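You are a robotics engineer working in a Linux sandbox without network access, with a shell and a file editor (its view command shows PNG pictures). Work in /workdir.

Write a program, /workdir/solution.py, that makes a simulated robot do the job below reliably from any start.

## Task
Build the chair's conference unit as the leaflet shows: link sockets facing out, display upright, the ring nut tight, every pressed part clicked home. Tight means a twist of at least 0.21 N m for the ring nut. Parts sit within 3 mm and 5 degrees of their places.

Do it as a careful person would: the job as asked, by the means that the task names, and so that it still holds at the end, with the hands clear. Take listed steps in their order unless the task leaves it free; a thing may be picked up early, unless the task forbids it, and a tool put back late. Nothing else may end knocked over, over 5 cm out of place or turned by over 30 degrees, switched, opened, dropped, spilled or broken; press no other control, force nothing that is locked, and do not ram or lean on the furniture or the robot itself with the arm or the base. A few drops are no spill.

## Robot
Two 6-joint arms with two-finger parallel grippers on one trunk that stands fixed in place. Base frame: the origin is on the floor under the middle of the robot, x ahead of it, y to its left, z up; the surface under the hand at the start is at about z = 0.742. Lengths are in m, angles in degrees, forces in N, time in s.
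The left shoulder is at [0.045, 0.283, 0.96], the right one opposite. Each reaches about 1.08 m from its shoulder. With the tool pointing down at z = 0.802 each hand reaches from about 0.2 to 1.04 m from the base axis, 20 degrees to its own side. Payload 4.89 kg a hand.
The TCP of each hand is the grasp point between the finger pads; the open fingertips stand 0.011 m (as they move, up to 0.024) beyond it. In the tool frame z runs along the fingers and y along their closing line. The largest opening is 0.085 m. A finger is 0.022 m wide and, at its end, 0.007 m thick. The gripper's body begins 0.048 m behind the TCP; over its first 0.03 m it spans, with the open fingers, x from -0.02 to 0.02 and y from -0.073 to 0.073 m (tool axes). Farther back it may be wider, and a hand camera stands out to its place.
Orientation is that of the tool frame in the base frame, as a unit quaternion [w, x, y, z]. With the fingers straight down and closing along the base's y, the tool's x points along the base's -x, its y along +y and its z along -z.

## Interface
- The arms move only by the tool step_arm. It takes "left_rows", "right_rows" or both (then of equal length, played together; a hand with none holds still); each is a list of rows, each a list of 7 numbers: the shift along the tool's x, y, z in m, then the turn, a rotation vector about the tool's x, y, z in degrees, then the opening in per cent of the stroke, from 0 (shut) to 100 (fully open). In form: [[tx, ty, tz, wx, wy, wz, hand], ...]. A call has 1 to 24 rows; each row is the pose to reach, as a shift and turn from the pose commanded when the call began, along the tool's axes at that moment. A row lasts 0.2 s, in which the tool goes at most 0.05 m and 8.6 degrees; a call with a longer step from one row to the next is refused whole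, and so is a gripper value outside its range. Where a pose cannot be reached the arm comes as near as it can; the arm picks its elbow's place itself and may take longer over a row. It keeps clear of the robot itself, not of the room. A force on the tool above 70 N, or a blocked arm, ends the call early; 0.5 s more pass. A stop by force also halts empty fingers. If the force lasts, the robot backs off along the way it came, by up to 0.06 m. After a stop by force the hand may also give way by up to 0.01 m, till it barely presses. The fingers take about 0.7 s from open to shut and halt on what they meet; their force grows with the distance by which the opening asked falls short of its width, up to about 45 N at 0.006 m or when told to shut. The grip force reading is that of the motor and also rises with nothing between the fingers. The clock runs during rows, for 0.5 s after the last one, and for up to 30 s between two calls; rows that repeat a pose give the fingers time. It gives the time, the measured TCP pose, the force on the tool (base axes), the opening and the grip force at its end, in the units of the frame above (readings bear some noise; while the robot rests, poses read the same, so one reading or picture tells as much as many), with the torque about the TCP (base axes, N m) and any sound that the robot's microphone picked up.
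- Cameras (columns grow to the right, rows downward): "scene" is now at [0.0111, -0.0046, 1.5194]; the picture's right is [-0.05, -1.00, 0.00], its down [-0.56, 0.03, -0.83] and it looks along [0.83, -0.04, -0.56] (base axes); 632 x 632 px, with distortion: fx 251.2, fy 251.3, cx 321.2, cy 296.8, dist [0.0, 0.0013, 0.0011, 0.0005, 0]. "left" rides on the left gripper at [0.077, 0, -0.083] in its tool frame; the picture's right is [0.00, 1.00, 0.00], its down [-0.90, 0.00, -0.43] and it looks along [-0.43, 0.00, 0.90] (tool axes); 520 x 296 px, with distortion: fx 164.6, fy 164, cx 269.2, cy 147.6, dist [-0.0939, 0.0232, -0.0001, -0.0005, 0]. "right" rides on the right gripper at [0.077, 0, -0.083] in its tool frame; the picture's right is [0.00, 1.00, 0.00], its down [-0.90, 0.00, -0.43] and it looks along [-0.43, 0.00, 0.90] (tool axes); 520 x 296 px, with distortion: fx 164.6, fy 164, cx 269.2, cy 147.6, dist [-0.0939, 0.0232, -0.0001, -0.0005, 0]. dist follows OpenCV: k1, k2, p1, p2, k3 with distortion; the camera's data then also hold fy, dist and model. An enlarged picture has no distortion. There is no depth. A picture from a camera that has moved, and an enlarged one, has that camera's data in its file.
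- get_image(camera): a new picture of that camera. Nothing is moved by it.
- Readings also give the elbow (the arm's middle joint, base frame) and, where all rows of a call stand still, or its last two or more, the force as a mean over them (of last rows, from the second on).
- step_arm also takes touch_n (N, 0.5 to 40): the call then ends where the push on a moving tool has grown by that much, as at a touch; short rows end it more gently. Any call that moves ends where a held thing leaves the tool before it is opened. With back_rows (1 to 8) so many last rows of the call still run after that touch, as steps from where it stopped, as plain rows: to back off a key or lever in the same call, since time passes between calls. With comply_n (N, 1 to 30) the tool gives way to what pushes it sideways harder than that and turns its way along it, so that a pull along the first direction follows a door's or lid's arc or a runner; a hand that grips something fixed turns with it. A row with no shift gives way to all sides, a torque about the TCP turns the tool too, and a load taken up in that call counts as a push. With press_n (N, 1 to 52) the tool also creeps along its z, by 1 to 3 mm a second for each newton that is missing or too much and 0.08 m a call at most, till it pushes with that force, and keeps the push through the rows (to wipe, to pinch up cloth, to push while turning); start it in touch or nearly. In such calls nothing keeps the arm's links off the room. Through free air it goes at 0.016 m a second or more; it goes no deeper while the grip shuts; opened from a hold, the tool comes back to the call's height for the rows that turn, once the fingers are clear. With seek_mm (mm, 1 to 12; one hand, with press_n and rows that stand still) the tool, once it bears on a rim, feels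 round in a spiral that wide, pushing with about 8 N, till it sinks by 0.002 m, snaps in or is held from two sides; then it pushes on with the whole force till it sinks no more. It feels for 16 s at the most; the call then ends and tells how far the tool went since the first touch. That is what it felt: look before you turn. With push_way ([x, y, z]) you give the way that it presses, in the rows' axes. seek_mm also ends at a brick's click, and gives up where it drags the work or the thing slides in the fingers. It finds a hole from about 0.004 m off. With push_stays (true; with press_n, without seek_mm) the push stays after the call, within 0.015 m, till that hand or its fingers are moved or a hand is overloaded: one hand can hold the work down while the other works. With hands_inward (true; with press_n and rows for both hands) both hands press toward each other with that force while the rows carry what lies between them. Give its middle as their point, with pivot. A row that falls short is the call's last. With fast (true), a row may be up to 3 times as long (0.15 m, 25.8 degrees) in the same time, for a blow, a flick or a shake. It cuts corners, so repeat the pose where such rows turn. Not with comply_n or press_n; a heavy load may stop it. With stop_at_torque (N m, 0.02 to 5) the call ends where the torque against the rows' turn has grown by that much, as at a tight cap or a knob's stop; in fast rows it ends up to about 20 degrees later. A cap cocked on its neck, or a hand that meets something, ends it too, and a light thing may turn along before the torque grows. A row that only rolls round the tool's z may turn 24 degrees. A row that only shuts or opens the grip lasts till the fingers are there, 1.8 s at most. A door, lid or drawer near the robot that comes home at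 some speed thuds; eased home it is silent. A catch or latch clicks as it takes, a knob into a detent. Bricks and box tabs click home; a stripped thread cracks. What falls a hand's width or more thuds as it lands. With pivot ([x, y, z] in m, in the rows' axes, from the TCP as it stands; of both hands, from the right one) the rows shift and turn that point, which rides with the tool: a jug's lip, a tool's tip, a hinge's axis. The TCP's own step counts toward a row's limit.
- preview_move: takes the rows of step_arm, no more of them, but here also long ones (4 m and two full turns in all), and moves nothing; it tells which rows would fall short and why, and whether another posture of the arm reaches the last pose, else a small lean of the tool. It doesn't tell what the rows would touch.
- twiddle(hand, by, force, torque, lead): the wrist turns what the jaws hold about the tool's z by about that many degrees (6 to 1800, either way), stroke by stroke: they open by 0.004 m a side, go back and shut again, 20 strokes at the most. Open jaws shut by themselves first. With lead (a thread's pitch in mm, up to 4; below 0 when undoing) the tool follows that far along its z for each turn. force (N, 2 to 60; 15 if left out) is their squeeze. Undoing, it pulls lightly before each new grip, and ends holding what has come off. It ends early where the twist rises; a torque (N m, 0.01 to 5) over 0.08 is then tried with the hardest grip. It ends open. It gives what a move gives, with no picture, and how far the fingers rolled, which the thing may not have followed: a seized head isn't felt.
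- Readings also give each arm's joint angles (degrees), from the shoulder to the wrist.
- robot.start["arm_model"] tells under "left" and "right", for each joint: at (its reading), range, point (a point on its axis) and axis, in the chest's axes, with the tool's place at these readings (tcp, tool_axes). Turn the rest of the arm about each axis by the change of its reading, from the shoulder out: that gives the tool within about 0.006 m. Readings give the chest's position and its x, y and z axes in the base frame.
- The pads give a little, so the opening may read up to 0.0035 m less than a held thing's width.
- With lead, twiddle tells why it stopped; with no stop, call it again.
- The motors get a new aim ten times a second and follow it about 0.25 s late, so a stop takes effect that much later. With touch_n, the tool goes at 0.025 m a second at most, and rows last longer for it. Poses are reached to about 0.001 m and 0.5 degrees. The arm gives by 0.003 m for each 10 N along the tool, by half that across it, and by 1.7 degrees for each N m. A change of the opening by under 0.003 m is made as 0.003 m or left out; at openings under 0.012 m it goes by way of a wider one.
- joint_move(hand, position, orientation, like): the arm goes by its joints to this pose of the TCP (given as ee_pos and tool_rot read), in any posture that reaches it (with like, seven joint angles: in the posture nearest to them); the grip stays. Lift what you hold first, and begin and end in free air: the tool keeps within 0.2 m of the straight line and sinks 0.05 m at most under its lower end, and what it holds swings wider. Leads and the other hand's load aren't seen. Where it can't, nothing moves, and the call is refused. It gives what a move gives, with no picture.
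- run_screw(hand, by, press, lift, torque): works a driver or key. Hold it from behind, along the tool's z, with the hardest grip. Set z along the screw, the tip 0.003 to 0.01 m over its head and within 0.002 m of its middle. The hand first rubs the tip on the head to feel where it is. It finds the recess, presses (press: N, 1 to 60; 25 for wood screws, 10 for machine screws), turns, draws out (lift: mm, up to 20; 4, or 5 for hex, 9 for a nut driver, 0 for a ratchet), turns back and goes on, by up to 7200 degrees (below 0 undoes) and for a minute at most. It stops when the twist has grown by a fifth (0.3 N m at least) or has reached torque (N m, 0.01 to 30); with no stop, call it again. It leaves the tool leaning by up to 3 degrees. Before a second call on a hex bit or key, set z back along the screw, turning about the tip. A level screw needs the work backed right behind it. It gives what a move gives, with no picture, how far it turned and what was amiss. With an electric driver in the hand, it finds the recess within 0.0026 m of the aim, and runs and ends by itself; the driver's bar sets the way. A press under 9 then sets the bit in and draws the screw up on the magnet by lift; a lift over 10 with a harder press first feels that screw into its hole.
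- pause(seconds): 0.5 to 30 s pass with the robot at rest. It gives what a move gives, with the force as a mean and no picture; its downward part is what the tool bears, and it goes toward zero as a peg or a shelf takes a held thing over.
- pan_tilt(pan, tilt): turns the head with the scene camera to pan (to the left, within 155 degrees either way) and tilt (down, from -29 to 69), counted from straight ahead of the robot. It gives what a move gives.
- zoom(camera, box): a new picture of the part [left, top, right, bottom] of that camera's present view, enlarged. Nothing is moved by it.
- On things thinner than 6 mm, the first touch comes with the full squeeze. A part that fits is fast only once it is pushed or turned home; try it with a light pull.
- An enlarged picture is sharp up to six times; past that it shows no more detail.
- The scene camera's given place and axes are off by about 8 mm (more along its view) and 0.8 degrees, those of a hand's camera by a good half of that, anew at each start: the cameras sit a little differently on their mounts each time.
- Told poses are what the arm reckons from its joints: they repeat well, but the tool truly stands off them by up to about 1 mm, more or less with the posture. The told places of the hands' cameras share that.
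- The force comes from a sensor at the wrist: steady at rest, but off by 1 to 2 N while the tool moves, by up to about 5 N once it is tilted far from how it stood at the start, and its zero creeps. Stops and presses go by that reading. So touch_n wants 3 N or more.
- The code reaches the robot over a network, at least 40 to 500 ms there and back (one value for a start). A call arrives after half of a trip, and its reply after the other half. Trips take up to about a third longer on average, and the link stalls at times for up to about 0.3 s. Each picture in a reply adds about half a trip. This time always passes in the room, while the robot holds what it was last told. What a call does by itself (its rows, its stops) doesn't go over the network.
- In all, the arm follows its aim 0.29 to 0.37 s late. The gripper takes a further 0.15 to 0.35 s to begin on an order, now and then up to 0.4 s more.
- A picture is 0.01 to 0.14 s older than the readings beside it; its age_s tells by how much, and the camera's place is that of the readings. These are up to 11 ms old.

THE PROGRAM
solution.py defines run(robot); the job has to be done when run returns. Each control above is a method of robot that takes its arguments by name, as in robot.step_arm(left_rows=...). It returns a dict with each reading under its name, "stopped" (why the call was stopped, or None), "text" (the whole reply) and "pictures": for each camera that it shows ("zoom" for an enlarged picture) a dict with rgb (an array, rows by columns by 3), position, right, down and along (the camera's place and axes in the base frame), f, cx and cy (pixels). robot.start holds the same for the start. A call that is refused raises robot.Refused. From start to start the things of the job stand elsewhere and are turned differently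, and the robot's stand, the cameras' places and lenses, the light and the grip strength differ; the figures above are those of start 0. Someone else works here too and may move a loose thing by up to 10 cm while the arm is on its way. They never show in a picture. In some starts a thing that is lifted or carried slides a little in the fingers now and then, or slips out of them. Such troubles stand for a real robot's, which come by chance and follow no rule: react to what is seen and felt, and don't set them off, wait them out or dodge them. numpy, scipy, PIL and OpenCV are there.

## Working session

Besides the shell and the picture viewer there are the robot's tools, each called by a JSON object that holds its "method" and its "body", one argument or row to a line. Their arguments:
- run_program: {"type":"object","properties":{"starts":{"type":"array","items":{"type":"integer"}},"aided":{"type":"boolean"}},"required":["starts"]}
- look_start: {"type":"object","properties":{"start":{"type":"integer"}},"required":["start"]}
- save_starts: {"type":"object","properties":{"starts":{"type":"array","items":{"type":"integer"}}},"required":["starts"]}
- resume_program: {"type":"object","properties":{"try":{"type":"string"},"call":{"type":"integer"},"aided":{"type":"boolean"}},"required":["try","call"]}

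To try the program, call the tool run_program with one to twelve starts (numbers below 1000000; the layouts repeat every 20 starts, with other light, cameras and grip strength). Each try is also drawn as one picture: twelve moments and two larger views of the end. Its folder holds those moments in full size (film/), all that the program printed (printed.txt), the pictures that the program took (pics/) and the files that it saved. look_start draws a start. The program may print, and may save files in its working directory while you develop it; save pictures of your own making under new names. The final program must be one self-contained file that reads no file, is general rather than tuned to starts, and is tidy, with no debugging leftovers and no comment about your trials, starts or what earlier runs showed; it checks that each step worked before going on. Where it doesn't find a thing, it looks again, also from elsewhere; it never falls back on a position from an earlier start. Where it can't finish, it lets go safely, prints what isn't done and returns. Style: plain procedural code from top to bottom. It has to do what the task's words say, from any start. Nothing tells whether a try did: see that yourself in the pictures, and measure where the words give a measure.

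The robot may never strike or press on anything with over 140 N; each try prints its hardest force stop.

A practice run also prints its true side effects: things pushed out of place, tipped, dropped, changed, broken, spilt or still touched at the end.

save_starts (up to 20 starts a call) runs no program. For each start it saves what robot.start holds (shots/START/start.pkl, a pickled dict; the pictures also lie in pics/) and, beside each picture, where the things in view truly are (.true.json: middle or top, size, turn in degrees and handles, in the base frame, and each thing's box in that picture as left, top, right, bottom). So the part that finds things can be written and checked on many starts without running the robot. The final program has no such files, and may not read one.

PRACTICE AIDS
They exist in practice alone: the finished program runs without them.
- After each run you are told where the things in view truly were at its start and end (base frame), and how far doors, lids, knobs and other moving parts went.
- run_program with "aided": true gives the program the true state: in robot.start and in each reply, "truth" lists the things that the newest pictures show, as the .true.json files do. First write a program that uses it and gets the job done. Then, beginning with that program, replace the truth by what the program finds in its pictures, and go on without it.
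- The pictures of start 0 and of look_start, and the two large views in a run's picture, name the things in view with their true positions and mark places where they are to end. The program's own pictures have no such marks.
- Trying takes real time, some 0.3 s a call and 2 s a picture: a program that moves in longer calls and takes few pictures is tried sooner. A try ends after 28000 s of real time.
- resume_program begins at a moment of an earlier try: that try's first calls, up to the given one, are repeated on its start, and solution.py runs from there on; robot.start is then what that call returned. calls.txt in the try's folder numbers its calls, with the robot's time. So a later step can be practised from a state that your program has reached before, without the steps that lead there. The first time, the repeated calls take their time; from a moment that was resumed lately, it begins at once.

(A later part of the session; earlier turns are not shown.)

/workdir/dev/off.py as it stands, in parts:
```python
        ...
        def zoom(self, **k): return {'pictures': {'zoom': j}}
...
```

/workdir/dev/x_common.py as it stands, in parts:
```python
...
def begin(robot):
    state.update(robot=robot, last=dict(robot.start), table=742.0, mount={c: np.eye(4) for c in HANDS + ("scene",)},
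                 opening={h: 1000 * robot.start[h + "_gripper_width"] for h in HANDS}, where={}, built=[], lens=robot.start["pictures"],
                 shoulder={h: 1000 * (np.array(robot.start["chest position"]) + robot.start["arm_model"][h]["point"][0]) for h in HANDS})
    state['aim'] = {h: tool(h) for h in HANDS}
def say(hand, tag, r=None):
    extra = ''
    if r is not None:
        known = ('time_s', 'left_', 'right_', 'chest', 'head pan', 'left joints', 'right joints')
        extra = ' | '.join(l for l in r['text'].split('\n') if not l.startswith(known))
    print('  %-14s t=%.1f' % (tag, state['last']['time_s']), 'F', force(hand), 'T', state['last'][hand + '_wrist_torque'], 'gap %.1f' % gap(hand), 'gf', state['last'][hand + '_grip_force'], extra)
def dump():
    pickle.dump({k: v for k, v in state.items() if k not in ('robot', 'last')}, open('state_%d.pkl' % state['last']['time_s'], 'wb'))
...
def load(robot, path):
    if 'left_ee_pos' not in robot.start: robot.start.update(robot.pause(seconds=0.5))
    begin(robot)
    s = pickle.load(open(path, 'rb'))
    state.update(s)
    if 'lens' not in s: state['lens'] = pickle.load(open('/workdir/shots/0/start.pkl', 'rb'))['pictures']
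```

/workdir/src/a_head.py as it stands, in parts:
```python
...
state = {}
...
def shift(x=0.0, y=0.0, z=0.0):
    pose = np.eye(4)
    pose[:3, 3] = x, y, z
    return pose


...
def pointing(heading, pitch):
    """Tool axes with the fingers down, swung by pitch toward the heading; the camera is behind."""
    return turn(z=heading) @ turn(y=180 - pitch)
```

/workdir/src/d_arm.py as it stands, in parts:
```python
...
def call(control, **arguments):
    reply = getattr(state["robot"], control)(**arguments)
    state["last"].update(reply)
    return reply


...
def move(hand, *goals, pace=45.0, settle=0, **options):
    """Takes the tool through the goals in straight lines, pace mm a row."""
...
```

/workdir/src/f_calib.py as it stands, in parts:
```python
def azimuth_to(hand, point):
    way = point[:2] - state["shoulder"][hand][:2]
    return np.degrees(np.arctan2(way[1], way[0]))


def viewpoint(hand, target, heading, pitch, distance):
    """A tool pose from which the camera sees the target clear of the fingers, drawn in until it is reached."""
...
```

```bash
cd /workdir; cat dev/x_common.py dev/x_ops.py dev/x3.py dev/x4.py dev/mk.sh dev/off.py
```

```text
import pickle, time, os
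np.set_printoptions(precision=2, suppress=True, linewidth=200)
TN = {"unit shell": "shell", "steel ballast": "ballast", "main board": "board", "link socket block": "socket", "loudspeaker driver": "driver",
      "top cover": "cover", "display module": "display", "ring nut": "nut", "speaker grille": "grille", "green vote key": "green key",
      "yellow vote key": "yellow key", "orange vote key": "orange key", "blue priority key": "blue key", "red talk key": "red key", "volume knob": "knob",
      "short gooseneck": "gooseneck", "foam windshield": "foam"}
def true_poses():
    out = {}
    for t in state["last"].get("truth", []):
        n = TN.get(t["name"], t["name"])
        p = shift(1000 * t["centre"][0], 1000 * t["centre"][1], 1000 * t["foot_top_z"][0]) @ turn(z=t["yaw"])
        if n == "shell": p = p @ shift(y=16.7)
        if n == "socket":
            p = p @ shift(y=-2.5); n = "socket 2" if "socket 1" in out else "socket 1"
        out[n] = p
    return out
def begin(robot):
    state.update(robot=robot, last=dict(robot.start), table=742.0, mount={c: np.eye(4) for c in HANDS + ("scene",)},
                 opening={h: 1000 * robot.start[h + "_gripper_width"] for h in HANDS}, where={}, built=[], lens=robot.start["pictures"],
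                 shoulder={h: 1000 * (np.array(robot.start["chest position"]) + robot.start["arm_model"][h]["point"][0]) for h in HANDS})
    state['aim'] = {h: tool(h) for h in HANDS}
def say(hand, tag, r=None):
    extra = ''
    if r is not None:
        known = ('time_s', 'left_', 'right_', 'chest', 'head pan', 'left joints', 'right joints')
        extra = ' | '.join(l for l in r['text'].split('\n') if not l.startswith(known))
    print('  %-14s t=%.1f' % (tag, state['last']['time_s']), 'F', force(hand), 'T', state['last'][hand + '_wrist_torque'], 'gap %.1f' % gap(hand), 'gf', state['last'][hand + '_grip_force'], extra)
def dump():
    pickle.dump({k: v for k, v in state.items() if k not in ('robot', 'last')}, open('state_%d.pkl' % state['last']['time_s'], 'wb'))
def overlay(view, items, tag):
    im = cv2.resize(view['rgb'], None, fx=2, fy=2, interpolation=cv2.INTER_CUBIC)
    for (solids, pose), col in zip(items, ((0, 255, 0), (255, 0, 255), (255, 255, 0))):
        pts, _ = visible_edges(solids, pose, view)
        for u, v in project(view, carry(pose, pts)): cv2.circle(im, (int((u * 2 + .5) * 16), int((v * 2 + .5) * 16)), 14, col, -1, cv2.LINE_AA, 4)
    state['n'] = state.get('n', 0) + 1
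    cv2.imwrite('o_%04d_%s.jpg' % (state['last']['time_s'], tag.replace(' ', '')), im[::-1, ::-1, ::-1])
def load(robot, path):
    if 'left_ee_pos' not in robot.start: robot.start.update(robot.pause(seconds=0.5))
    begin(robot)
    s = pickle.load(open(path, 'rb'))
    state.update(s)
    if 'lens' not in s: state['lens'] = pickle.load(open('/workdir/shots/0/start.pkl', 'rb'))['pictures']
GRASP = {"driver": (0, 0, 45, 12), "ballast": (0, 0, 48, 7.5), "socket": (0, 0, 22, 7.5), "board": (0, 21, 28, 12.6), "display": (0, 0, 76, 3),
         "cover": (-17.5, 14, 36, 7), "grille": (0, 0, 54, 5.5), "nut": (0, 0, 29.6, 1.5), "knob": (0, 0, 20, 2), "red key": (0, 0, 44, 1.5),
         "blue key": (0, 0, 24, 1.5), "orange key": (0, 0, 17, 1.5), "yellow key": (0, 0, 17, 1.5), "green key": (0, 0, 17, 1.5), "foam": (0, 0, 26, 12), "gooseneck": (0, 0, 20, 20)}
PLACE = {"driver": (-58, 16, 6), "ballast": (-52, -38, 6), "socket 1": (-6, 49.4, 6), "socket 2": (32, 49.4, 6), "board": (40, -17, 13),
         "display": (40, 4, 25), "cover": (0, 0, 29), "grille": (-58, 16, 37), "nut": (74, 44, 42), "knob": (-8, 46, 42.5), "red key": (64, -41, 42.5),
         "blue key": (14, -41, 42.5), "orange key": (-24, -41, 42.5), "yellow key": (-52, -41, 42.5), "green key": (-80, -41, 42.5), "gooseneck": (74, 44, 41), "foam": (74, 44, 275)}
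ROUND = ("driver", "grille", "nut", "knob", "orange key", "yellow key", "green key", "foam", "gooseneck")
def kind(n): return "socket" if n.startswith("socket") else n
def unit():
    s = list(SHAPES["shell"])
    for n in state["built"]: s += moved(SHAPES[kind(n)], *PLACE[n])
    return s
def grasp_pose(n, pitch):
    x, y, w, low = GRASP[kind(n)]
    s = 11 * np.sin(np.radians(pitch))
    ahead = {"socket": -1.5, "cover": 0}.get(kind(n), s)
    return shift(x, y + ahead, low + s) @ pointing(90, pitch) @ shift(z=-tip_length(w))
def park(hand):
    s = 1 if hand == 'left' else -1
    t = tool(hand)
    move(hand, shift(z=max(0, 900 - t[2, 3])) @ t, shift(560, s * 480, 1000) @ pointing(0, 0))
def rest(hand):
    e = between(state['aim'][hand], tool(hand))
    state['aim'][hand] = state['aim'][hand] @ twist(0.3 * e); state['tare'] = force(hand)
def pick(hand, n, pitch, heading=None):
    solids, p = SHAPES[kind(n)], state["where"][n]
    if n in ROUND:
        p = upright(p[0, 3], p[1, 3], (azimuth_to(hand, p[:3, 3]) if heading is None else heading) - 90)
    g = grasp_pose(n, pitch); w = GRASP[kind(n)][2]
    state["opening"][hand] = min(85, w + 12)
    t = tool(hand); top = p @ shift(y=-20, z=110 if n == 'cover' else 70) @ g
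    print('PICK', n, hand, pitch, 'span %.0f %.0f' % posture(hand, p @ g))
    move(hand, shift(z=max(0, top[2, 3] - t[2, 3])) @ t, top, settle=2); rest(hand)
    view = snap(hand, carry(p, hull_points(solids)), 1.5 if n != 'cover' else 1.1)
    rnd = n in ROUND
    q = sweep(solids, p, view, (6, 6, 0), 0.6, (0,) if rnd else (-2, 0, 2))
    q, share = fit(solids, q, [view], [2, 2, 0.5, 0, 0, 0 if rnd else 3])
    print('  seen', between(p, q), '%.2f' % share)
    p = q
    move(hand, p @ shift(z=30) @ g, p @ shift(z=5) @ g, p @ shift(z=1) @ g, p @ g, settle=1); say(hand, 'down')
    print('  at', between(p @ g, tool(hand)))
    grip(hand, 22 if n == 'foam' else 0); say(hand, 'shut')
    held = np.linalg.inv(tool(hand)) @ p
    r = move(hand, shift(z=20) @ tool(hand), shift(z=70) @ tool(hand), pace=20); say(hand, 'lifted', r)
    if r['stopped']: raise Trouble()
    return held
def hover(hand, n, held, height, spin=0, err=(0, 0, 0)):
    solids = SHAPES[kind(n)]
    place = shift(*PLACE[n]) @ turn(z=spin)
    shell = state["where"]["shell"]
    up = shell @ place @ shift(z=max(height, 70 - PLACE[n][2])) @ np.linalg.inv(held)
    goal = shell @ place @ shift(z=height) @ np.linalg.inv(held)
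    print('HOVER', n, 'span %.0f %.0f' % posture(hand, goal))
    r = move(hand, up, goal, settle=2); rest(hand)
    view = snap(hand, carry(tool(hand) @ held, hull_points(solids[:2] if n == 'gooseneck' else solids)), 1.3)
    q, share = fit(solids, view['tool'] @ held, [view], [1.5, 1.5, 1.5, 2, 0.5, 0 if n in ROUND else 1], (10, 6, 4, 3, 2, 2))
    print('  in hand', between(view['tool'] @ held, q), '%.2f' % share); overlay(view, [(solids, q)], 'hand' + n)
    held = np.linalg.inv(view['tool']) @ q
    view = snap(hand, carry(shell, hull_points(SHAPES['shell'])), 1.0)
    hide(view, carry(view['tool'] @ held, hull_points(solids) * 1.05))
    q, share = fit(unit(), shell, [view], [2, 2, 1, 0.1, 0.1, 1], (6, 4, 3, 2, 2))
    print('  shell', between(shell, q), '%.2f' % share)
    if n in ('grille', 'knob', 'gooseneck', 'foam'): overlay(view, [(unit(), q)], 'shell' + n)
    state["where"]["shell"] = q
    return held, q @ place @ shift(err[0], err[1], 0) @ turn(z=err[2])
def where(hand, held, seat, tag, r=None):
    extra = '' if r is None else ' '.join(l[:60] for l in r['text'].split('\n') if l.startswith(('heard', 'stopped')))
    print('  %-6s' % tag, between(seat, tool(hand) @ held)[:3], 'give', (tool(hand) - state['aim'][hand])[:3, 3], 'F', force(hand) - state['tare'], 'gap %.1f' % gap(hand), extra)
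def lower(hand, held, seat, start):
    move(hand, seat @ shift(z=start) @ np.linalg.inv(held), pace=10, settle=2); rest(hand); where(hand, held, seat, 'start')
def press(hand, held, seat, limit, big=4, most=16):
    for k in range(most):
        f = force(hand) - state['tare']
        if f[2] > limit: break
        r = play(hand, [shift(0.25 * f[0], 0.25 * f[1], -np.clip((limit + 3 - f[2]) * 0.4, 1, big)) @ state['aim'][hand]] * 2); where(hand, held, seat, 'push', r)
        if 'heard' in r['text'] or r['stopped']: return True
def ease(hand):
    move(hand, tool(hand), pace=10)
def release(hand, n, extra=6):
    grip(hand, min(85, GRASP[kind(n)][2] + extra))
    move(hand, shift(z=15) @ tool(hand), shift(z=50) @ tool(hand), pace=20, settle=2); rest(hand)
def poke(hand, n, x, y, z, pitch, limit, heading=90):
    shell = state['where']['shell']
    state['opening'][hand] = 0
    s = 11 * np.sin(np.radians(pitch))
    seat = shell @ shift(*PLACE[n])
    g = seat @ shift(x, y, z + s) @ pointing(heading, pitch) @ shift(z=-tip_length(0))
    move(hand, shift(z=20) @ g, shift(z=8) @ g, settle=3); rest(hand)
    print('POKE'); press(hand, np.linalg.inv(g) @ seat, seat, limit, 5)
    move(hand, tool(hand), shift(z=45) @ g, settle=2)
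def check(hand, n):
    shell = state["where"]["shell"]; solids = SHAPES[kind(n)]
    if n in state['built']: state['built'].remove(n)
    view = snap(hand, carry(shell, hull_points(SHAPES['shell'])), 1.0)
    shell2, share = fit(unit(), shell, [view], [2, 2, 1, 0.1, 0.1, 1], (4, 3, 2, 2))
    tp = true_poses()
    p = shell2 @ shift(*PLACE[n]); state["where"]["shell"] = shell2
    view = snap(hand, carry(p, hull_points(solids)), 1.5); view['screens'].append((unit(), shell2))
    q = sweep(solids, p, view, (1, 1, 8), 0.5)
    q, s2 = fit(solids, q, [view], [.5, .5, 3, 1, 1, 0 if n in ROUND else 2])
    print('  CHECK shell', between(shell, shell2), '%.2f' % share, 'part', between(p, q), '%.2f' % s2); overlay(view, [(solids, q)], 'check' + n)
    tp.update(true_poses())
    for k in tp:
        if kind(k) == kind(n): print('  TRUE', k, between(tp.get('shell', shell2) @ shift(*PLACE[n]), tp[k]))
    state["built"].append(n); dump()
def screw(hand, pitch, spin, half, goal):
    axis = state['where']['shell'] @ shift(*PLACE['nut'])
    g = grasp_pose('nut', pitch); a0 = spin + half; z = local(axis, (tool(hand) @ np.linalg.inv(g))[:3, 3])[2]
    def at(a, z): return axis @ turn(z=a) @ shift(z=z) @ g
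    def tq(): return state['last'][hand + '_wrist_torque'][2] + np.cross((tool(hand) - axis)[:3, 3] / 1000, force(hand) - state['tare'])[2]
    for stroke in range(30):
        out = []
        for a in np.arange(a0, spin - half + 1, -20):
            r = play(hand, [at(a - d, z - 1.5) for d in (7, 14, 20, 20)])
            out.append('%.2f' % tq() + ('H' if 'heard' in r['text'] else '') + ('S' if r['stopped'] else ''))
            if tq() > 0.12: break
        t = [t for t in state['last']['truth'] if t['name'] == 'ring nut']
        print(stroke, out, force(hand) - state['tare'], 'gap %.1f' % gap(hand), t and (t[0]['centre'], t[0]['yaw']))
        if tq() > 0.12:
            a -= 20
            for k in range(14):
                a -= 3; r = play(hand, [at(a, z - 1.5)] * 3); print('   ', a, '%.2f' % tq(), force(hand) - state['tare'], 'heard' in r['text'], 'lag %.1f' % between(tool(hand), state['aim'][hand])[5])
                if tq() > goal: break
            ease(hand); return
        grip(hand, 38); z = 3
        move(hand, *[at(a, z) for a in np.linspace(spin - half, a0, 11)[1:]]); grip(hand, 0)
        if stroke % 3 == 0: call('zoom', camera=hand, box=[220, 120, 320, 176])
def run(robot):
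    load(robot, '/workdir/runs/008_start0/state_346.pkl'); state['built'] = list(dict.fromkeys(state['built']))
    for pitch, op in ((0, 0), (20, 0), (38, 0), (-38, 0), (0, 55), (30, 55)):
        state['opening']['left'] = op
        g = shift(720, 300, 742 + 11 * abs(np.sin(np.radians(pitch)))) @ pointing(0, pitch) @ shift(z=-tip_length(op))
        if pitch == op == 0: move('left', shift(z=90) @ g)
        move('left', shift(z=25) @ g, shift(z=4) @ g, shift(z=-5) @ g, settle=2); print('TIP', pitch, op, gap('left'), (tool('left') - g)[2, 3], force('left'))
        move('left', shift(z=25) @ g)
    park('left')
    for n, pitch, spin, top, y in (('grille', 30, 0, 14, 9), ('nut', 15, 90, 0, 0), ('knob', 15, 45, 15, 0), ('red key', 10, 0, 12, 8), ('blue key', 10, 0, 12, 8), ('orange key', 15, 45, 12, 0)):
        try:
            held = pick('right', n, pitch)
        except Trouble:
            call('zoom', camera='right', box=[100, 0, 420, 180]); state['where'][n] = true_poses()[n]
            GRASP[n] = GRASP[n][:3] + (1.5,); held = pick('right', n, pitch)
        held, seat = hover('right', n, held, 24, spin)
        lower('right', held, seat, {'nut': 14, 'knob': 11}.get(n, 8))
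        if n == 'nut':
            press('right', held, seat, 4, 3); screw('right', pitch, 50, 40, 0.45); release('right', n, 9); check('right', n); continue
        click = press('right', held, seat, 25, 3); ease('right')
        release('right', n); check('right', n)
        if not click:
            poke('right', n, -8 * np.sin(np.radians(spin)), 8 * np.cos(np.radians(spin)), top, pitch, 50, 90 + spin); check('right', n)
def run(robot):
    load(robot, '/workdir/runs/009_start0/state_751.pkl')
    hand, n = 'right', 'gooseneck'; S = SHAPES[n]
    p = shift(667, 30, 751) @ turn(z=96) @ turn(y=90.4) @ shift(z=-131) @ turn(z=-90)
    state['built'].remove('nut')
    g = shift(0, 1.5, 25) @ pointing(90, 40) @ shift(z=-tip_length(20))
    move(hand, shift(z=40) @ tool(hand))
    for k in range(3):
        state['opening'][hand] = 36
        move(hand, shift(z=120) @ p @ shift(z=60) @ g, settle=2); rest(hand)
        view = snap(hand, carry(p, hull_points(S)), 1.2)
        q = sweep(S, p, view, (9, 0, 9), 0.6, (0,))
        q, share = fit(S, q, [view], [2, 0.3, 2, 0, 2, 0]); print('seen', between(p, q), share); p = q
        move(hand, shift(z=30) @ p @ g, shift(z=5) @ p @ g, p @ g, settle=2); say(hand, 'down')
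        grip(hand, 0); say(hand, 'shut'); held = np.linalg.inv(tool(hand)) @ p
        for dz in (15, 85):
            r = move(hand, shift(z=dz) @ state['aim'][hand], pace=20, settle=2); say(hand, 'lifted', r)
            view = snap(hand, carry(tool(hand) @ held, hull_points(S[:2])), 2)
            q, share = fit(S, view['tool'] @ held, [view], [1.5, 1.5, 1.5, 3, 0.5, 0], (10, 6, 4, 3, 2, 2))
            print('  in hand', between(view['tool'] @ held, q), '%.2f' % share); overlay(view, [(S, q)], 'hand' + n)
            if gap(hand) < 15: break
        else: break
    else: return
    held, seat = hover(hand, n, held, 28, 45)
    lower(hand, held, seat, 15)
    click = press(hand, held, seat, 40, 3, 22); ease(hand)
    grip(hand, 40); move(hand, tool(hand) @ shift(z=-70), settle=2)
    check(hand, n)
    if not click: return
    move(hand, shift(-40, -150, 0) @ tool(hand))
    n = 'foam'; state['where'][n] = upright(911, -284, 0)
    held = pick(hand, n, 25)
    move(hand, shift(z=270) @ tool(hand))
    held, seat = hover(hand, n, held, 50, 45)
    p = state['where']['shell'] @ shift(*PLACE['gooseneck'])
    view = snap(hand, carry(p, hull_points(S[3:])), 1.5)
    q = sweep(S[3:], p, view, (6, 6, 0), 0.5)
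    q, share = fit(S[3:], q, [view], [3, 3, 0.5, 0, 0, 0]); print('head', between(p, q), share); overlay(view, [(S, q)], 'head')
    seat = shift(*(q - p)[:3, 3]) @ seat
    lower(hand, held, seat, 31)
    click = press(hand, held, seat, 25, 3, 22); ease(hand)
    release(hand, n, 14); check(hand, n)
#!/bin/bash
cd /workdir; cat src/a_head.py src/b_shapes.py src/c_model.py src/d_arm.py src/e_eye.py src/f_calib.py dev/x_common.py dev/x_ops.py "$@" > solution.py; python3 -m py_compile solution.py
# offline helpers
import json, pickle, glob, sys
exec(''.join(open('/workdir/src/%s.py' % n).read() for n in ('a_head', 'b_shapes', 'c_model', 'd_arm', 'e_eye')))
np.set_printoptions(precision=2, suppress=True, linewidth=200)
def loadview(path, camera):
    j = json.load(open(path.replace('.png', '.json')))
    j['rgb'] = cv2.imread(path)[:, :, ::-1].copy()
    return mkview(j, camera)
def mkview(j, camera):
    class R:
        def zoom(self, **k): return {'pictures': {'zoom': j}}
    state['robot'] = R()
    return take(camera, [0, 0, 1, 1])
def draw(view, ptsets, k=2, flip=True):
    im = cv2.resize(view['rgb'], None, fx=k, fy=k, interpolation=cv2.INTER_CUBIC)
    for pts, col in zip(ptsets, ((0, 255, 0), (255, 0, 255), (255, 255, 0), (255, 0, 0)) * 9):
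        for u, v in project(view, pts):
            if abs(u) < 5000 and abs(v) < 5000: cv2.circle(im, (int((u * k + (k - 1) / 2) * 16), int((v * k + (k - 1) / 2) * 16)), 16, col, -1, cv2.LINE_AA, 4)
    return im[::-1, ::-1, ::-1] if flip else im[:, :, ::-1]
def sheet(ims, cols, path='/workdir/pics/m.png'):
    h, w = max(i.shape[0] for i in ims), max(i.shape[1] for i in ims)
    W = np.zeros((h * ((len(ims) + cols - 1) // cols), w * cols, 3), np.uint8)
    for n, i in enumerate(ims): W[h * (n // cols):h * (n // cols) + i.shape[0], w * (n % cols):w * (n % cols) + i.shape[1]] = i
    cv2.imwrite(path, W)
def survey():
    P = pickle.load(open('/workdir/runs/005_start0/pics.pkl', 'rb'))
    state.update(pickle.load(open('/workdir/runs/006_start0/state_222.pkl', 'rb')))
    return P
def levels_fit(solids, pose, views, slack, reach=(4, 3, 2, 2), give=0.7):
    """per level dz and dr"""
    import copy
    solids = copy.deepcopy(solids)
    pieces = [(p, i) for s in solids for p in (s, *s['holes']) for i in range(len(p['z']))]
    total = np.zeros(6 + 3 * len(pieces) + 3 * len(views))
    for rc in reach:
        R, D, C = [], [], []
        for vi, v in enumerate(views):
            pts, tan = visible_edges(solids, pose, v)
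            if len(pts) < 5: continue
            pix, nrm, bp, bc = linearise(v, pose, pts, tan)
            d, c = nearest_edges(v, pix, nrm, rc)
            row = np.einsum('ni,nij->nj', nrm, bp)
            ex = np.zeros((len(pts), 3 * len(pieces)))
            for k, (p, i) in enumerate(pieces):
                o = outside(p, pts)
                on = (np.abs(o) < 0.05) & (pts[:, 2] >= p['z'][0] - .01) & (pts[:, 2] <= p['z'][-1] + .01)
                w = np.interp(pts[:, 2], p['z'], np.eye(len(p['z']))[i]) * on
                n = np.c_[(outside(p, pts + [.01, 0, 0]) - o) / .01, (outside(p, pts + [0, .01, 0]) - o) / .01]
                sh = p['shapes'][i]; rnd = max(sh[2], sh[3]) < 2 * sh[4] + .01
                ex[:, 3 * k] = w * row[:, 2]
                if rnd: ex[:, 3 * k + 1] = w * (n * row[:, :2]).sum(1) / 2
                else:
                    ex[:, 3 * k + 1] = w * np.sign(pts[:, 0] - sh[0]) * row[:, 0] / 2; ex[:, 3 * k + 2] = w * np.sign(pts[:, 1] - sh[1]) * row[:, 1] / 2
            ev = np.zeros((len(pts), 3 * len(views))); ev[:, 3 * vi:3 * vi + 3] = np.einsum('ni,nij->nj', nrm, bc)[:, :3]
            R.append(np.c_[row, ex, ev]); D.append(d); C.append(c)
        R, D, C = np.vstack(R), np.concatenate(D), np.concatenate(C)
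        ch = robust_step(R, D, C, rc, total, np.r_[np.maximum(slack, 1e-4), np.full(3 * len(pieces), give), np.full(3 * len(views), 1.5)])
        for vi, v in enumerate(views): v['told'] = v['told'] @ shift(*ch[6 + 3 * len(pieces) + 3 * vi:][:3])
        total += ch; pose = pose @ twist(ch[:6])
        for k, (p, i) in enumerate(pieces):
            sh = p['shapes'][i]; rnd = max(sh[2], sh[3]) < 2 * sh[4] + .01
            dz, a, b = ch[6 + 3 * k:9 + 3 * k]; p['z'][i] += dz
            sh += [0, 0, a, a, a / 2] if rnd else [0, 0, a, b, 0]
    last = None
    for k, (p, i) in enumerate(pieces):
        if p is not last: print('\n   ', p['shapes'][0, :2], end=' ')
        last = p
        print('(%.1f: %.1f %.1f n%d)' % (p['z'][i], *p['shapes'][i, 2:4], ((np.abs(R[:, 7 + 3 * k]) + np.abs(R[:, 8 + 3 * k]) > 0) & (np.abs(D) < 1.2)).sum()), end=' ')
    print('\n    share', np.mean((np.abs(D) < 1.2) & (C > 0)), pose[:3, 3], yaw_of(pose))
    return solids, pose
def show(solids, pose, views, k=1.2, gamma=0.7):
    return [draw(dict(v, rgb=(255 * (v['rgb'] / 255.) ** gamma).astype(np.uint8)), [carry(pose, visible_edges(solids, pose, v)[0])], k, v['camera'] != 'scene') for v in views]
```

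View /workdir/start0/pics/000_scene.png

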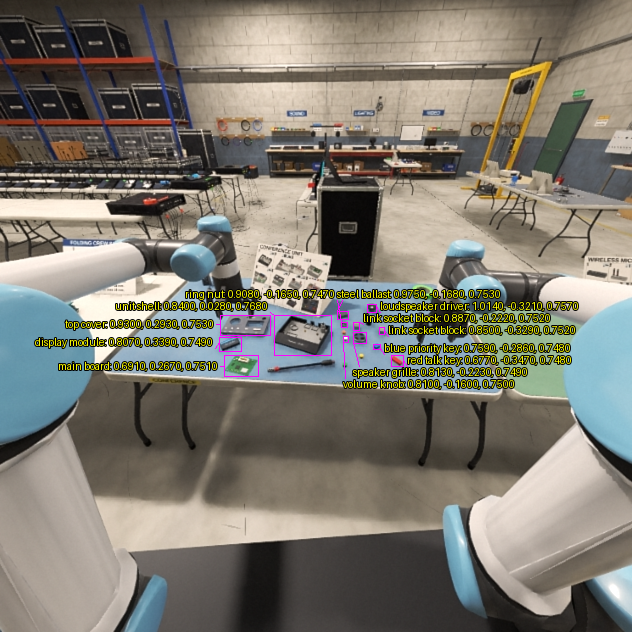

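```bash
cd /workdir; cat dev/reachall.py dev/lay.py; ls shots/0 shots/0/pics runs/011_start0 runs/011_start0/film; cat shots/0/pics/*scene*.true.json | head -80; python3 -c "
import pickle
s=pickle.load(open('shots/0/start.pkl','rb'))
print(s.keys()); print(s['arm_model']); print({k:v for k,v in s['pictures']['scene'].items() if k!='rgb'})"
```

```text
import sys; sys.path.insert(0,'dev')
from base0 import *
from lay import layout
PL={'loudspeaker driver':(-58,16,30,1),'steel ballast':(-52,-38,18,0),'link socket block':(13,49,18,0),'main board':(40,4,20,0),'display module':(40,4,28,0),'top cover':(-15,10,30,0),'speaker grille':(-58,16,38,1),'ring nut':(74,44,45,1),
'green vote key':(-80,-41,40,1),'yellow vote key':(-52,-41,40,1),'orange vote key':(-24,-41,40,1),'blue priority key':(14,-41,40,0),'red talk key':(64,-41,40,0),'volume knob':(-8,46,40,1)}
LIM=0.80
def ok(h,p,yaw,th):
    R=down(yaw,th); return max(reach(h,np.array(p)-R[:,2]*0.022+[0,0,dz],R)[0] for dz in(0,0.05))<LIM
for s in range(20):
    L=layout(s); sh=[t for t in L if t['name']=='unit shell'][0]; Rs=rz(sh['yaw']); o=np.array([*sh['centre'][:2],0.742])+Rs@[0,0.0165,0]
    out=[]
    for t in sorted([t for t in L if t['name'] in PL],key=lambda t:list(PL).index(t['name'])):
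        x,y,z,rnd=PL[t['name']]; tgt=o+Rs@np.array([x,y,z])*1e-3; src=[*t['centre'][:2],0.748]
        res=''
        for h in('right','left'):
            for th in range(0,36,5):
                if ok(h,tgt,sh['yaw']+90,th) and any(ok(h,src,yw,th) for yw in(range(-60,61,10) if rnd else [t['yaw']+90])):
                    res+=h[0]+str(th); break
        out.append('%-6s'%(res or 'XXX'))
    print('%2d'%s,' '.join(out))
print(list(PL))
import pickle,json,numpy as np
def layout(s):
    T={}
    for c in ('scene','left','right'):
        for t in json.load(open(f'/workdir/shots/{s}/pics/000_{c}.true.json'))['things']:
            T[(t['name'],tuple(t['centre']))]=t
    return list(T.values())
if __name__=='__main__':
  for s in range(20):
    L=layout(s); D={t['name']:t for t in L}
    sh=D['unit shell']; a=np.radians(sh['yaw']); R=np.array([[np.cos(a),-np.sin(a)],[np.sin(a),np.cos(a)]])
    c=np.array(sh['centre'][:2])
    def d(p,h): return np.linalg.norm(np.array(p[:2])-[0.06,0.42*h])
    g=c+R@[0.078,0.06]; so=c+R@[0.01,0.065]; sp=c+R@[-0.055,0.035]
    far=max((d(t['centre'],-1),t['name']) for t in L if t['name'] not in('unit shell','top cover','display module','main board'))
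    print(s,c,sh['yaw'],'goose R%.3f L%.3f  sock R%.3f L%.3f spk R%.3f L%.3f'%(d(g,-1),d(g,1),d(so,-1),d(so,1),d(sp,-1),d(sp,1)),'cover L%.3f'%d(D['top cover']['centre'],1),D['top cover']['yaw'],'far %.3f %s'%far)
runs/011_start0:
calls.txt
film
film.png
o_0769_handgooseneck.jpg
o_0771_handgooseneck.jpg
o_0775_handgooseneck.jpg
o_0775_shellgooseneck.jpg
o_0795_checkgooseneck.jpg
o_0809_handfoam.jpg
o_0809_head.jpg
o_0809_shellfoam.jpg
o_0829_checkfoam.jpg
pics
printed.txt
solution.py
state_795.pkl
state_829.pkl

runs/011_start0/film:
00_758s.png
01_758s.png
02_758s.png
03_799s.png
04_799s.png
05_799s.png
06_799s.png
07_799s.png
08_799s.png
09_830s.png
10_830s.png
11_830s.png

shots/0:
pics
start.pkl

shots/0/pics:
000_left.json
000_left.png
000_left.true.json
000_right.json
000_right.png
000_right.true.json
000_scene.json
000_scene.png
000_scene.true.json
{"time_s": 0.0, "things": [{"name": "unit shell", "centre": [0.84, 0.028, 0.768], "size": [0.2, 0.163, 0.053], "yaw": -115.0, "tilt": 0, "foot_top_z": [0.742, 0.795], "box": [274, 315, 331, 355]}, {"name": "steel ballast", "centre": [0.975, -0.168, 0.753], "size": [0.048, 0.026, 0.022], "yaw": -73.0, "tilt": 0, "foot_top_z": [0.742, 0.764], "box": [337, 311, 348, 319]}, {"name": "main board", "centre": [0.691, 0.267, 0.751], "size": [0.1, 0.08, 0.018], "yaw": -108.0, "tilt": 0, "foot_top_z": [0.742, 0.76], "box": [224, 355, 258, 376]}, {"name": "link socket block", "centre": [0.887, -0.222, 0.752], "size": [0.022, 0.027, 0.021], "yaw": -95.0, "tilt": 0, "foot_top_z": [0.742, 0.763], "box": [353, 322, 359, 330]}, {"name": "link socket block", "centre": [0.85, -0.329, 0.752], "size": [0.022, 0.027, 0.021], "yaw": -107.0, "tilt": 0, "foot_top_z": [0.742, 0.763], "box": [379, 327, 384, 334]}, {"name": "loudspeaker driver",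 "centre": [1.014, -0.321, 0.757], "size": [0.044, 0.044, 0.03], "yaw": -77.0, "tilt": 0, "foot_top_z": [0.742, 0.772], "box": [367, 304, 376, 312]}, {"name": "top cover", "centre": [0.93, 0.293, 0.753], "size": [0.2, 0.13, 0.022], "yaw": -97.0, "tilt": 0, "foot_top_z": [0.742, 0.764], "box": [220, 315, 270, 335]}, {"name": "display module", "centre": [0.807, 0.339, 0.749], "size": [0.076, 0.042, 0.014], "yaw": -60.0, "tilt": 0, "foot_top_z": [0.742, 0.756], "box": [219, 337, 241, 351]}, {"name": "ring nut", "centre": [0.908, -0.165, 0.747], "size": [0.029, 0.029, 0.01], "yaw": -98.0, "tilt": 0, "foot_top_z": [0.742, 0.752], "box": [341, 322, 347, 327]}, {"name": "speaker grille", "centre": [0.813, -0.223, 0.749], "size": [0.053, 0.053, 0.014], "yaw": -92.0, "tilt": 0, "foot_top_z": [0.742, 0.756], "box": [353, 332, 366, 343]}, {"name": "green vote key", "centre": [0.666, -0.138, 0.748], "size": [0.016, 0.016, 0.012], "yaw": -123.0, "tilt": 0, "foot_top_z": [0.742, 0.754]}, {"name": "yellow vote key", "centre": [0.707, -0.211, 0.748], "size": [0.016, 0.016, 0.012], "yaw": -105.0, "tilt": 0, "foot_top_z": [0.742, 0.754]}, {"name": "orange vote key", "centre": [0.853, -0.159, 0.748], "size": [0.016, 0.016, 0.012], "yaw": -126.0, "tilt": 0, "foot_top_z": [0.742, 0.754]}, {"name": "blue priority key", "centre": [0.759, -0.286, 0.748], "size": [0.024, 0.018, 0.012], "yaw": -59.0, "tilt": 0, "foot_top_z": [0.742, 0.754], "box": [373, 344, 380, 349]}, {"name": "red talk key", "centre": [0.677, -0.347, 0.748], "size": [0.044, 0.018, 0.012], "yaw": -142.0, "tilt": 0, "foot_top_z": [0.742, 0.754], "box": [391, 355, 403, 366]}, {"name": "volume knob", "centre": [0.81, -0.16, 0.75], "size": [0.019, 0.019, 0.015], "yaw": -130.0, "tilt": 0, "foot_top_z": [0.742, 0.757], "box": [343, 336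, 348, 342]}]}dict_keys(['stopped', 'text', 'time_s', 'left_ee_pos', 'left_tool_rot', 'left_ft_force', 'left_wrist_torque', 'left_gripper_width', 'left_grip_force', 'left_joint angles', 'left_elbow', 'right_ee_pos', 'right_tool_rot', 'right_ft_force', 'right_wrist_torque', 'right_gripper_width', 'right_grip_force', 'right_joint angles', 'right_elbow', 'chest position', 'chest axes', 'head pan, tilt', 'pictures', 'arm_model'])
{'left': {'at': [6.27, 15.31, 0.0, 88.41, 103.76, 90.02, 6.27], 'range': [[-170.0, 170.0], [-95.0, 112.0], [0.0, 0.0], [2.0, 164.0], [-66.0, 273.0], [-170.0, 170.0], [-175.0, 175.0]], 'point': [[0.06, 0.42, 0.0], [0.0449, 0.2828, 0.0], [0.0449, 0.2828, 0.0], [0.1708, 0.4008, 0.4099], [0.5493, 0.3592, 0.3169], [0.5354, 0.2329, 0.3169], [0.6349, 0.222, 0.217]], 'axis': [[0.0, 0.0, -1.0], [0.1093, 0.994, 0.0], [0.0, 0.0, 0.0], [0.1093, 0.994, 0.0], [-0.1093, -0.994, 0.0], [0.994, -0.1093, 0.0007], [-0.0007, -0.0002, 1.0]], 'slides': [False, False, False, False, False, False, False], 'tcp': [0.635, 0.222, 0.0749], 'tool_axes': [[-1.0, 0.0, -0.0007], [0.0, 1.0, 0.0002], [0.0007, 0.0002, -1.0]]}, 'right': {'at': [-11.59, -0.1, 0.0, 112.39, 112.28, 90.0, -11.59], 'range': [[-170.0, 170.0], [-95.0, 112.0], [0.0, 0.0], [2.0, 164.0], [-66.0, 273.0], [-170.0, 170.0], [-175.0, 175.0]], 'point': [[0.06, -0.42, 0.0], [0.0877, -0.2848, 0.0], [0.0877, -0.2848, 0.0], [0.0607, -0.413, 0.425], [0.416, -0.4858, 0.2763], [0.4415, -0.3614, 0.2763], [0.5395, -0.3815, 0.1763]], 'axis': [[0.0, 0.0, 1.0], [0.2008, 0.9796, 0.0], [0.0, 0.0, 0.0], [0.2008, 0.9796, 0.0], [-0.2008, -0.9796, 0.0], [-0.9796, 0.2008, 0.0001], [-0.0001, -0.0001, -1.0]], 'slides': [False, False, False, False, False, False, False], 'tcp': [0.5395, -0.3815, 0.0343], 'tool_axes': [[-1.0, -0.0001, 0.0001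], [-0.0001, 1.0, -0.0001], [-0.0001, -0.0001, -1.0]]}}
{'position': array([ 0.0111, -0.0046,  1.5194]), 'right': array([-0.0479, -0.9988,  0.    ]), 'down': array([-0.5598,  0.0269, -0.8282]), 'along': array([ 0.8273, -0.0397, -0.5604]), 'f': 251.2, 'cx': 321.2, 'cy': 296.8, 'fy': 251.3, 'dist': array([0.    , 0.0013, 0.0011, 0.0005, 0.    ]), 'model': 'radial', 'age_s': 0.042}
```

```bash
cd /workdir; cat runs/011_start0/pics/*zoom*.json | head -5; python3 -c "
from PIL import Image; import glob
print(set(Image.open(f).size for f in glob.glob('runs/00[2-5]*/pics/*.png')))
import pickle
P=pickle.load(open('runs/005_start0/pics.pkl','rb')); print(type(P), len(P))
"; grep -h -o '"name": "[^"]*"' shots/*/pics/*.true.json | sort | uniq -c; for f in runs/002_start0/pics/*.json; do echo $f; cat $f; echo; done | head -20
```

```text
{"position": [0.74, 0.0282, 0.924], "right": [-0.343, 0.9394, -0.0061], "down": [0.7235, 0.2683, 0.6361], "along": [0.5991, 0.2137, -0.7716], "f": 970.1, "cx": 285.8, "cy": 231.1, "age_s": 0.024}{"position": [0.6683, 0.0168, 0.9979], "right": [-0.9944, -0.1056, -0.0021], "down": [-0.0948, 0.9011, -0.4232], "along": [0.0465, -0.4206, -0.906], "f": 238.3, "cx": 262.3, "cy": 56.7, "age_s": 0.044}{"position": [0.6743, -0.0436, 0.8934], "right": [-0.9945, -0.1046, 0.0001], "down": [-0.0947, 0.8996, -0.4262], "along": [0.0445, -0.4239, -0.9047], "f": 288.4, "cx": 268.0, "cy": 79.4, "age_s": 0.038}{"position": [0.6742, -0.043, 0.9783], "right": [-0.9946, -0.1045, 0.0], "down": [-0.0945, 0.8997, -0.4263], "along": [0.0445, -0.424, -0.9046], "f": 288.4, "cx": 268.0, "cy": 79.4, "age_s": 0.047}{"position": [0.747, -0.1063, 0.8682], "right": [-0.3335, 0.9428, -0.0041], "down": [0.3978, 0.1447, 0.906], "along": [0.8547, 0.3004, -0.4234], "f": 459.3, "cx": 272.8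, "cy": 44.1, "age_s": 0.019}{"position": [0.747, -0.1064, 0.8683], "right": [-0.3336, 0.9428, -0.0041], "down": [0.3979, 0.1447, 0.906], "along": [0.8546, 0.3005, -0.4234], "f": 266.7, "cx": 72.8, "cy": 263.4, "age_s": 0.044}{"position": [0.7028, -0.1211, 0.8892], "right": [-0.3322, 0.9432, -0.0059], "down": [0.3746, 0.1376, 0.9169], "along": [0.8656, 0.3025, -0.399], "f": 284.3, "cx": 147.7, "cy": 280.2, "age_s": 0.047}{"position": [0.7028, -0.1211, 0.8893], "right": [-0.3322, 0.9432, -0.0059], "down": [0.3744, 0.1376, 0.917], "along": [0.8657, 0.3025, -0.3989], "f": 166.6, "cx": 266.0, "cy": 131.6, "age_s": 0.031}{"position": [0.782, -0.3037, 0.8931], "right": [-0.1575, 0.9875, -0.0023], "down": [0.6302, 0.1024, 0.7698], "along": [0.7603, 0.1198, -0.6384], "f": 808.0, "cx": 277.5, "cy": 248.1, "age_s": 0.023}{"position": [0.7638, -0.1012, 1.1469], "right": [-0.3363, 0.9418, 0.0028], "down": [0.6001, 0.212, 0.7712], "along": [0.7257, 0.261, -0.6365], "f": 558.8, "cx": 273.7, "cy": 48.8, "age_s": 0.039}{"position": [0.7639, -0.1014, 1.1469], "right": [-0.3362, 0.9418, 0.0029], "down": [0.6002, 0.2119, 0.7712], "along": [0.7257, 0.261, -0.6366], "f": 439.8, "cx": 144.9, "cy": 436.1, "age_s": 0.017}{"position": [0.7639, -0.1013, 1.1469], "right": [-0.3363, 0.9418, 0.0029], "down": [0.6002, 0.2119, 0.7712], "along": [0.7257, 0.261, -0.6366], "f": 810.4, "cx": 277.1, "cy": 295.2, "age_s": 0.046}{"position": [0.7644, -0.1001, 1.1474], "right": [-0.336, 0.9419, -0.0031], "down": [0.6007, 0.2168, 0.7695], "along": [0.7255, 0.2567, -0.6386], "f": 439.0, "cx": 144.4, "cy": 435.4, "age_s": 0.033}{"position": [0.7644, -0.1001, 1.1474], "right": [-0.336, 0.9419, -0.0031], "down": [0.6007, 0.2168, 0.7695], "along": [0.7255, 0.2567, -0.6386], "f": 672.3, "cx": 277.6, "cy": 242.3, "age_s":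 0.043}{(520, 296), (632, 632)}
<class 'list'> 79
     60 "name": "blue priority key"
     60 "name": "display module"
      3 "name": "foam windshield"
     57 "name": "green vote key"
    120 "name": "link socket block"
     60 "name": "loudspeaker driver"
     60 "name": "main board"
     57 "name": "orange vote key"
     60 "name": "red talk key"
     60 "name": "ring nut"
      3 "name": "short gooseneck"
     60 "name": "speaker grille"
     60 "name": "steel ballast"
     60 "name": "top cover"
     60 "name": "unit shell"
     60 "name": "volume knob"
     60 "name": "yellow vote key"
runs/002_start0/pics/*.json
cat: 'runs/002_start0/pics/*.json': No such file or directory
```

```bash
cd /workdir; cat > dev/x5.py <<'EOF'
def run(robot):
    begin(robot); t0 = time.time()
    out = {'pics': [], 'truth': {}}
    def keep(cam, r, tag):
        out['pics'].append((tag, cam, r['pictures']['zoom']))
        for t in r.get('truth', []): out['truth'][t['name'], tuple(t['centre'])] = t
    for hand, s in (('left', 1), ('right', -1)):
        r = move(hand, shift(380, s * 640, 1030) @ pointing(s * 30, 0)); say(hand, 'park', r)
    r = call('pan_tilt', pan=5, tilt=46); print(r['pictures'].keys() if 'pictures' in r else None)
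    out['raw'] = robot.get_image(camera='scene')['pictures']['scene']
    L = state['lens']['scene']
    for u in (-0.675, -0.225, 0.225, 0.675):
        h = 0.235 * L['f']; c = np.clip(L['cx'] + u * L['f'], h, 632 - h)
        keep('scene', robot.zoom(camera='scene', box=[c - h, L['cy'] - h, c + h, L['cy'] + h]), 'tile')
    sh = [t for t in out['truth'].values() if t['name'] == 'unit shell'][0]
    p = shift(*(1000 * np.array(sh['centre'])))
    for hand, s in (('left', 1), ('right', -1)):
        tgt = p[:3, 3] + [-20, s * 290, 0]; tgt[2] = 742
        r = move(hand, viewpoint(hand, tgt, azimuth_to(hand, tgt), 0, 380), settle=2); say(hand, 'over', r)
        keep(hand, robot.zoom(camera=hand, box=[110, 10, 430, 192]), 'over')
    out['lens'] = state['lens']; out['shoulder'] = state['shoulder']
    pickle.dump(out, open('data.pkl', 'wb'))
    print('real', time.time() - t0, sh)
EOF
dev/mk.sh dev/x5.py
```

```text
(no output)
```

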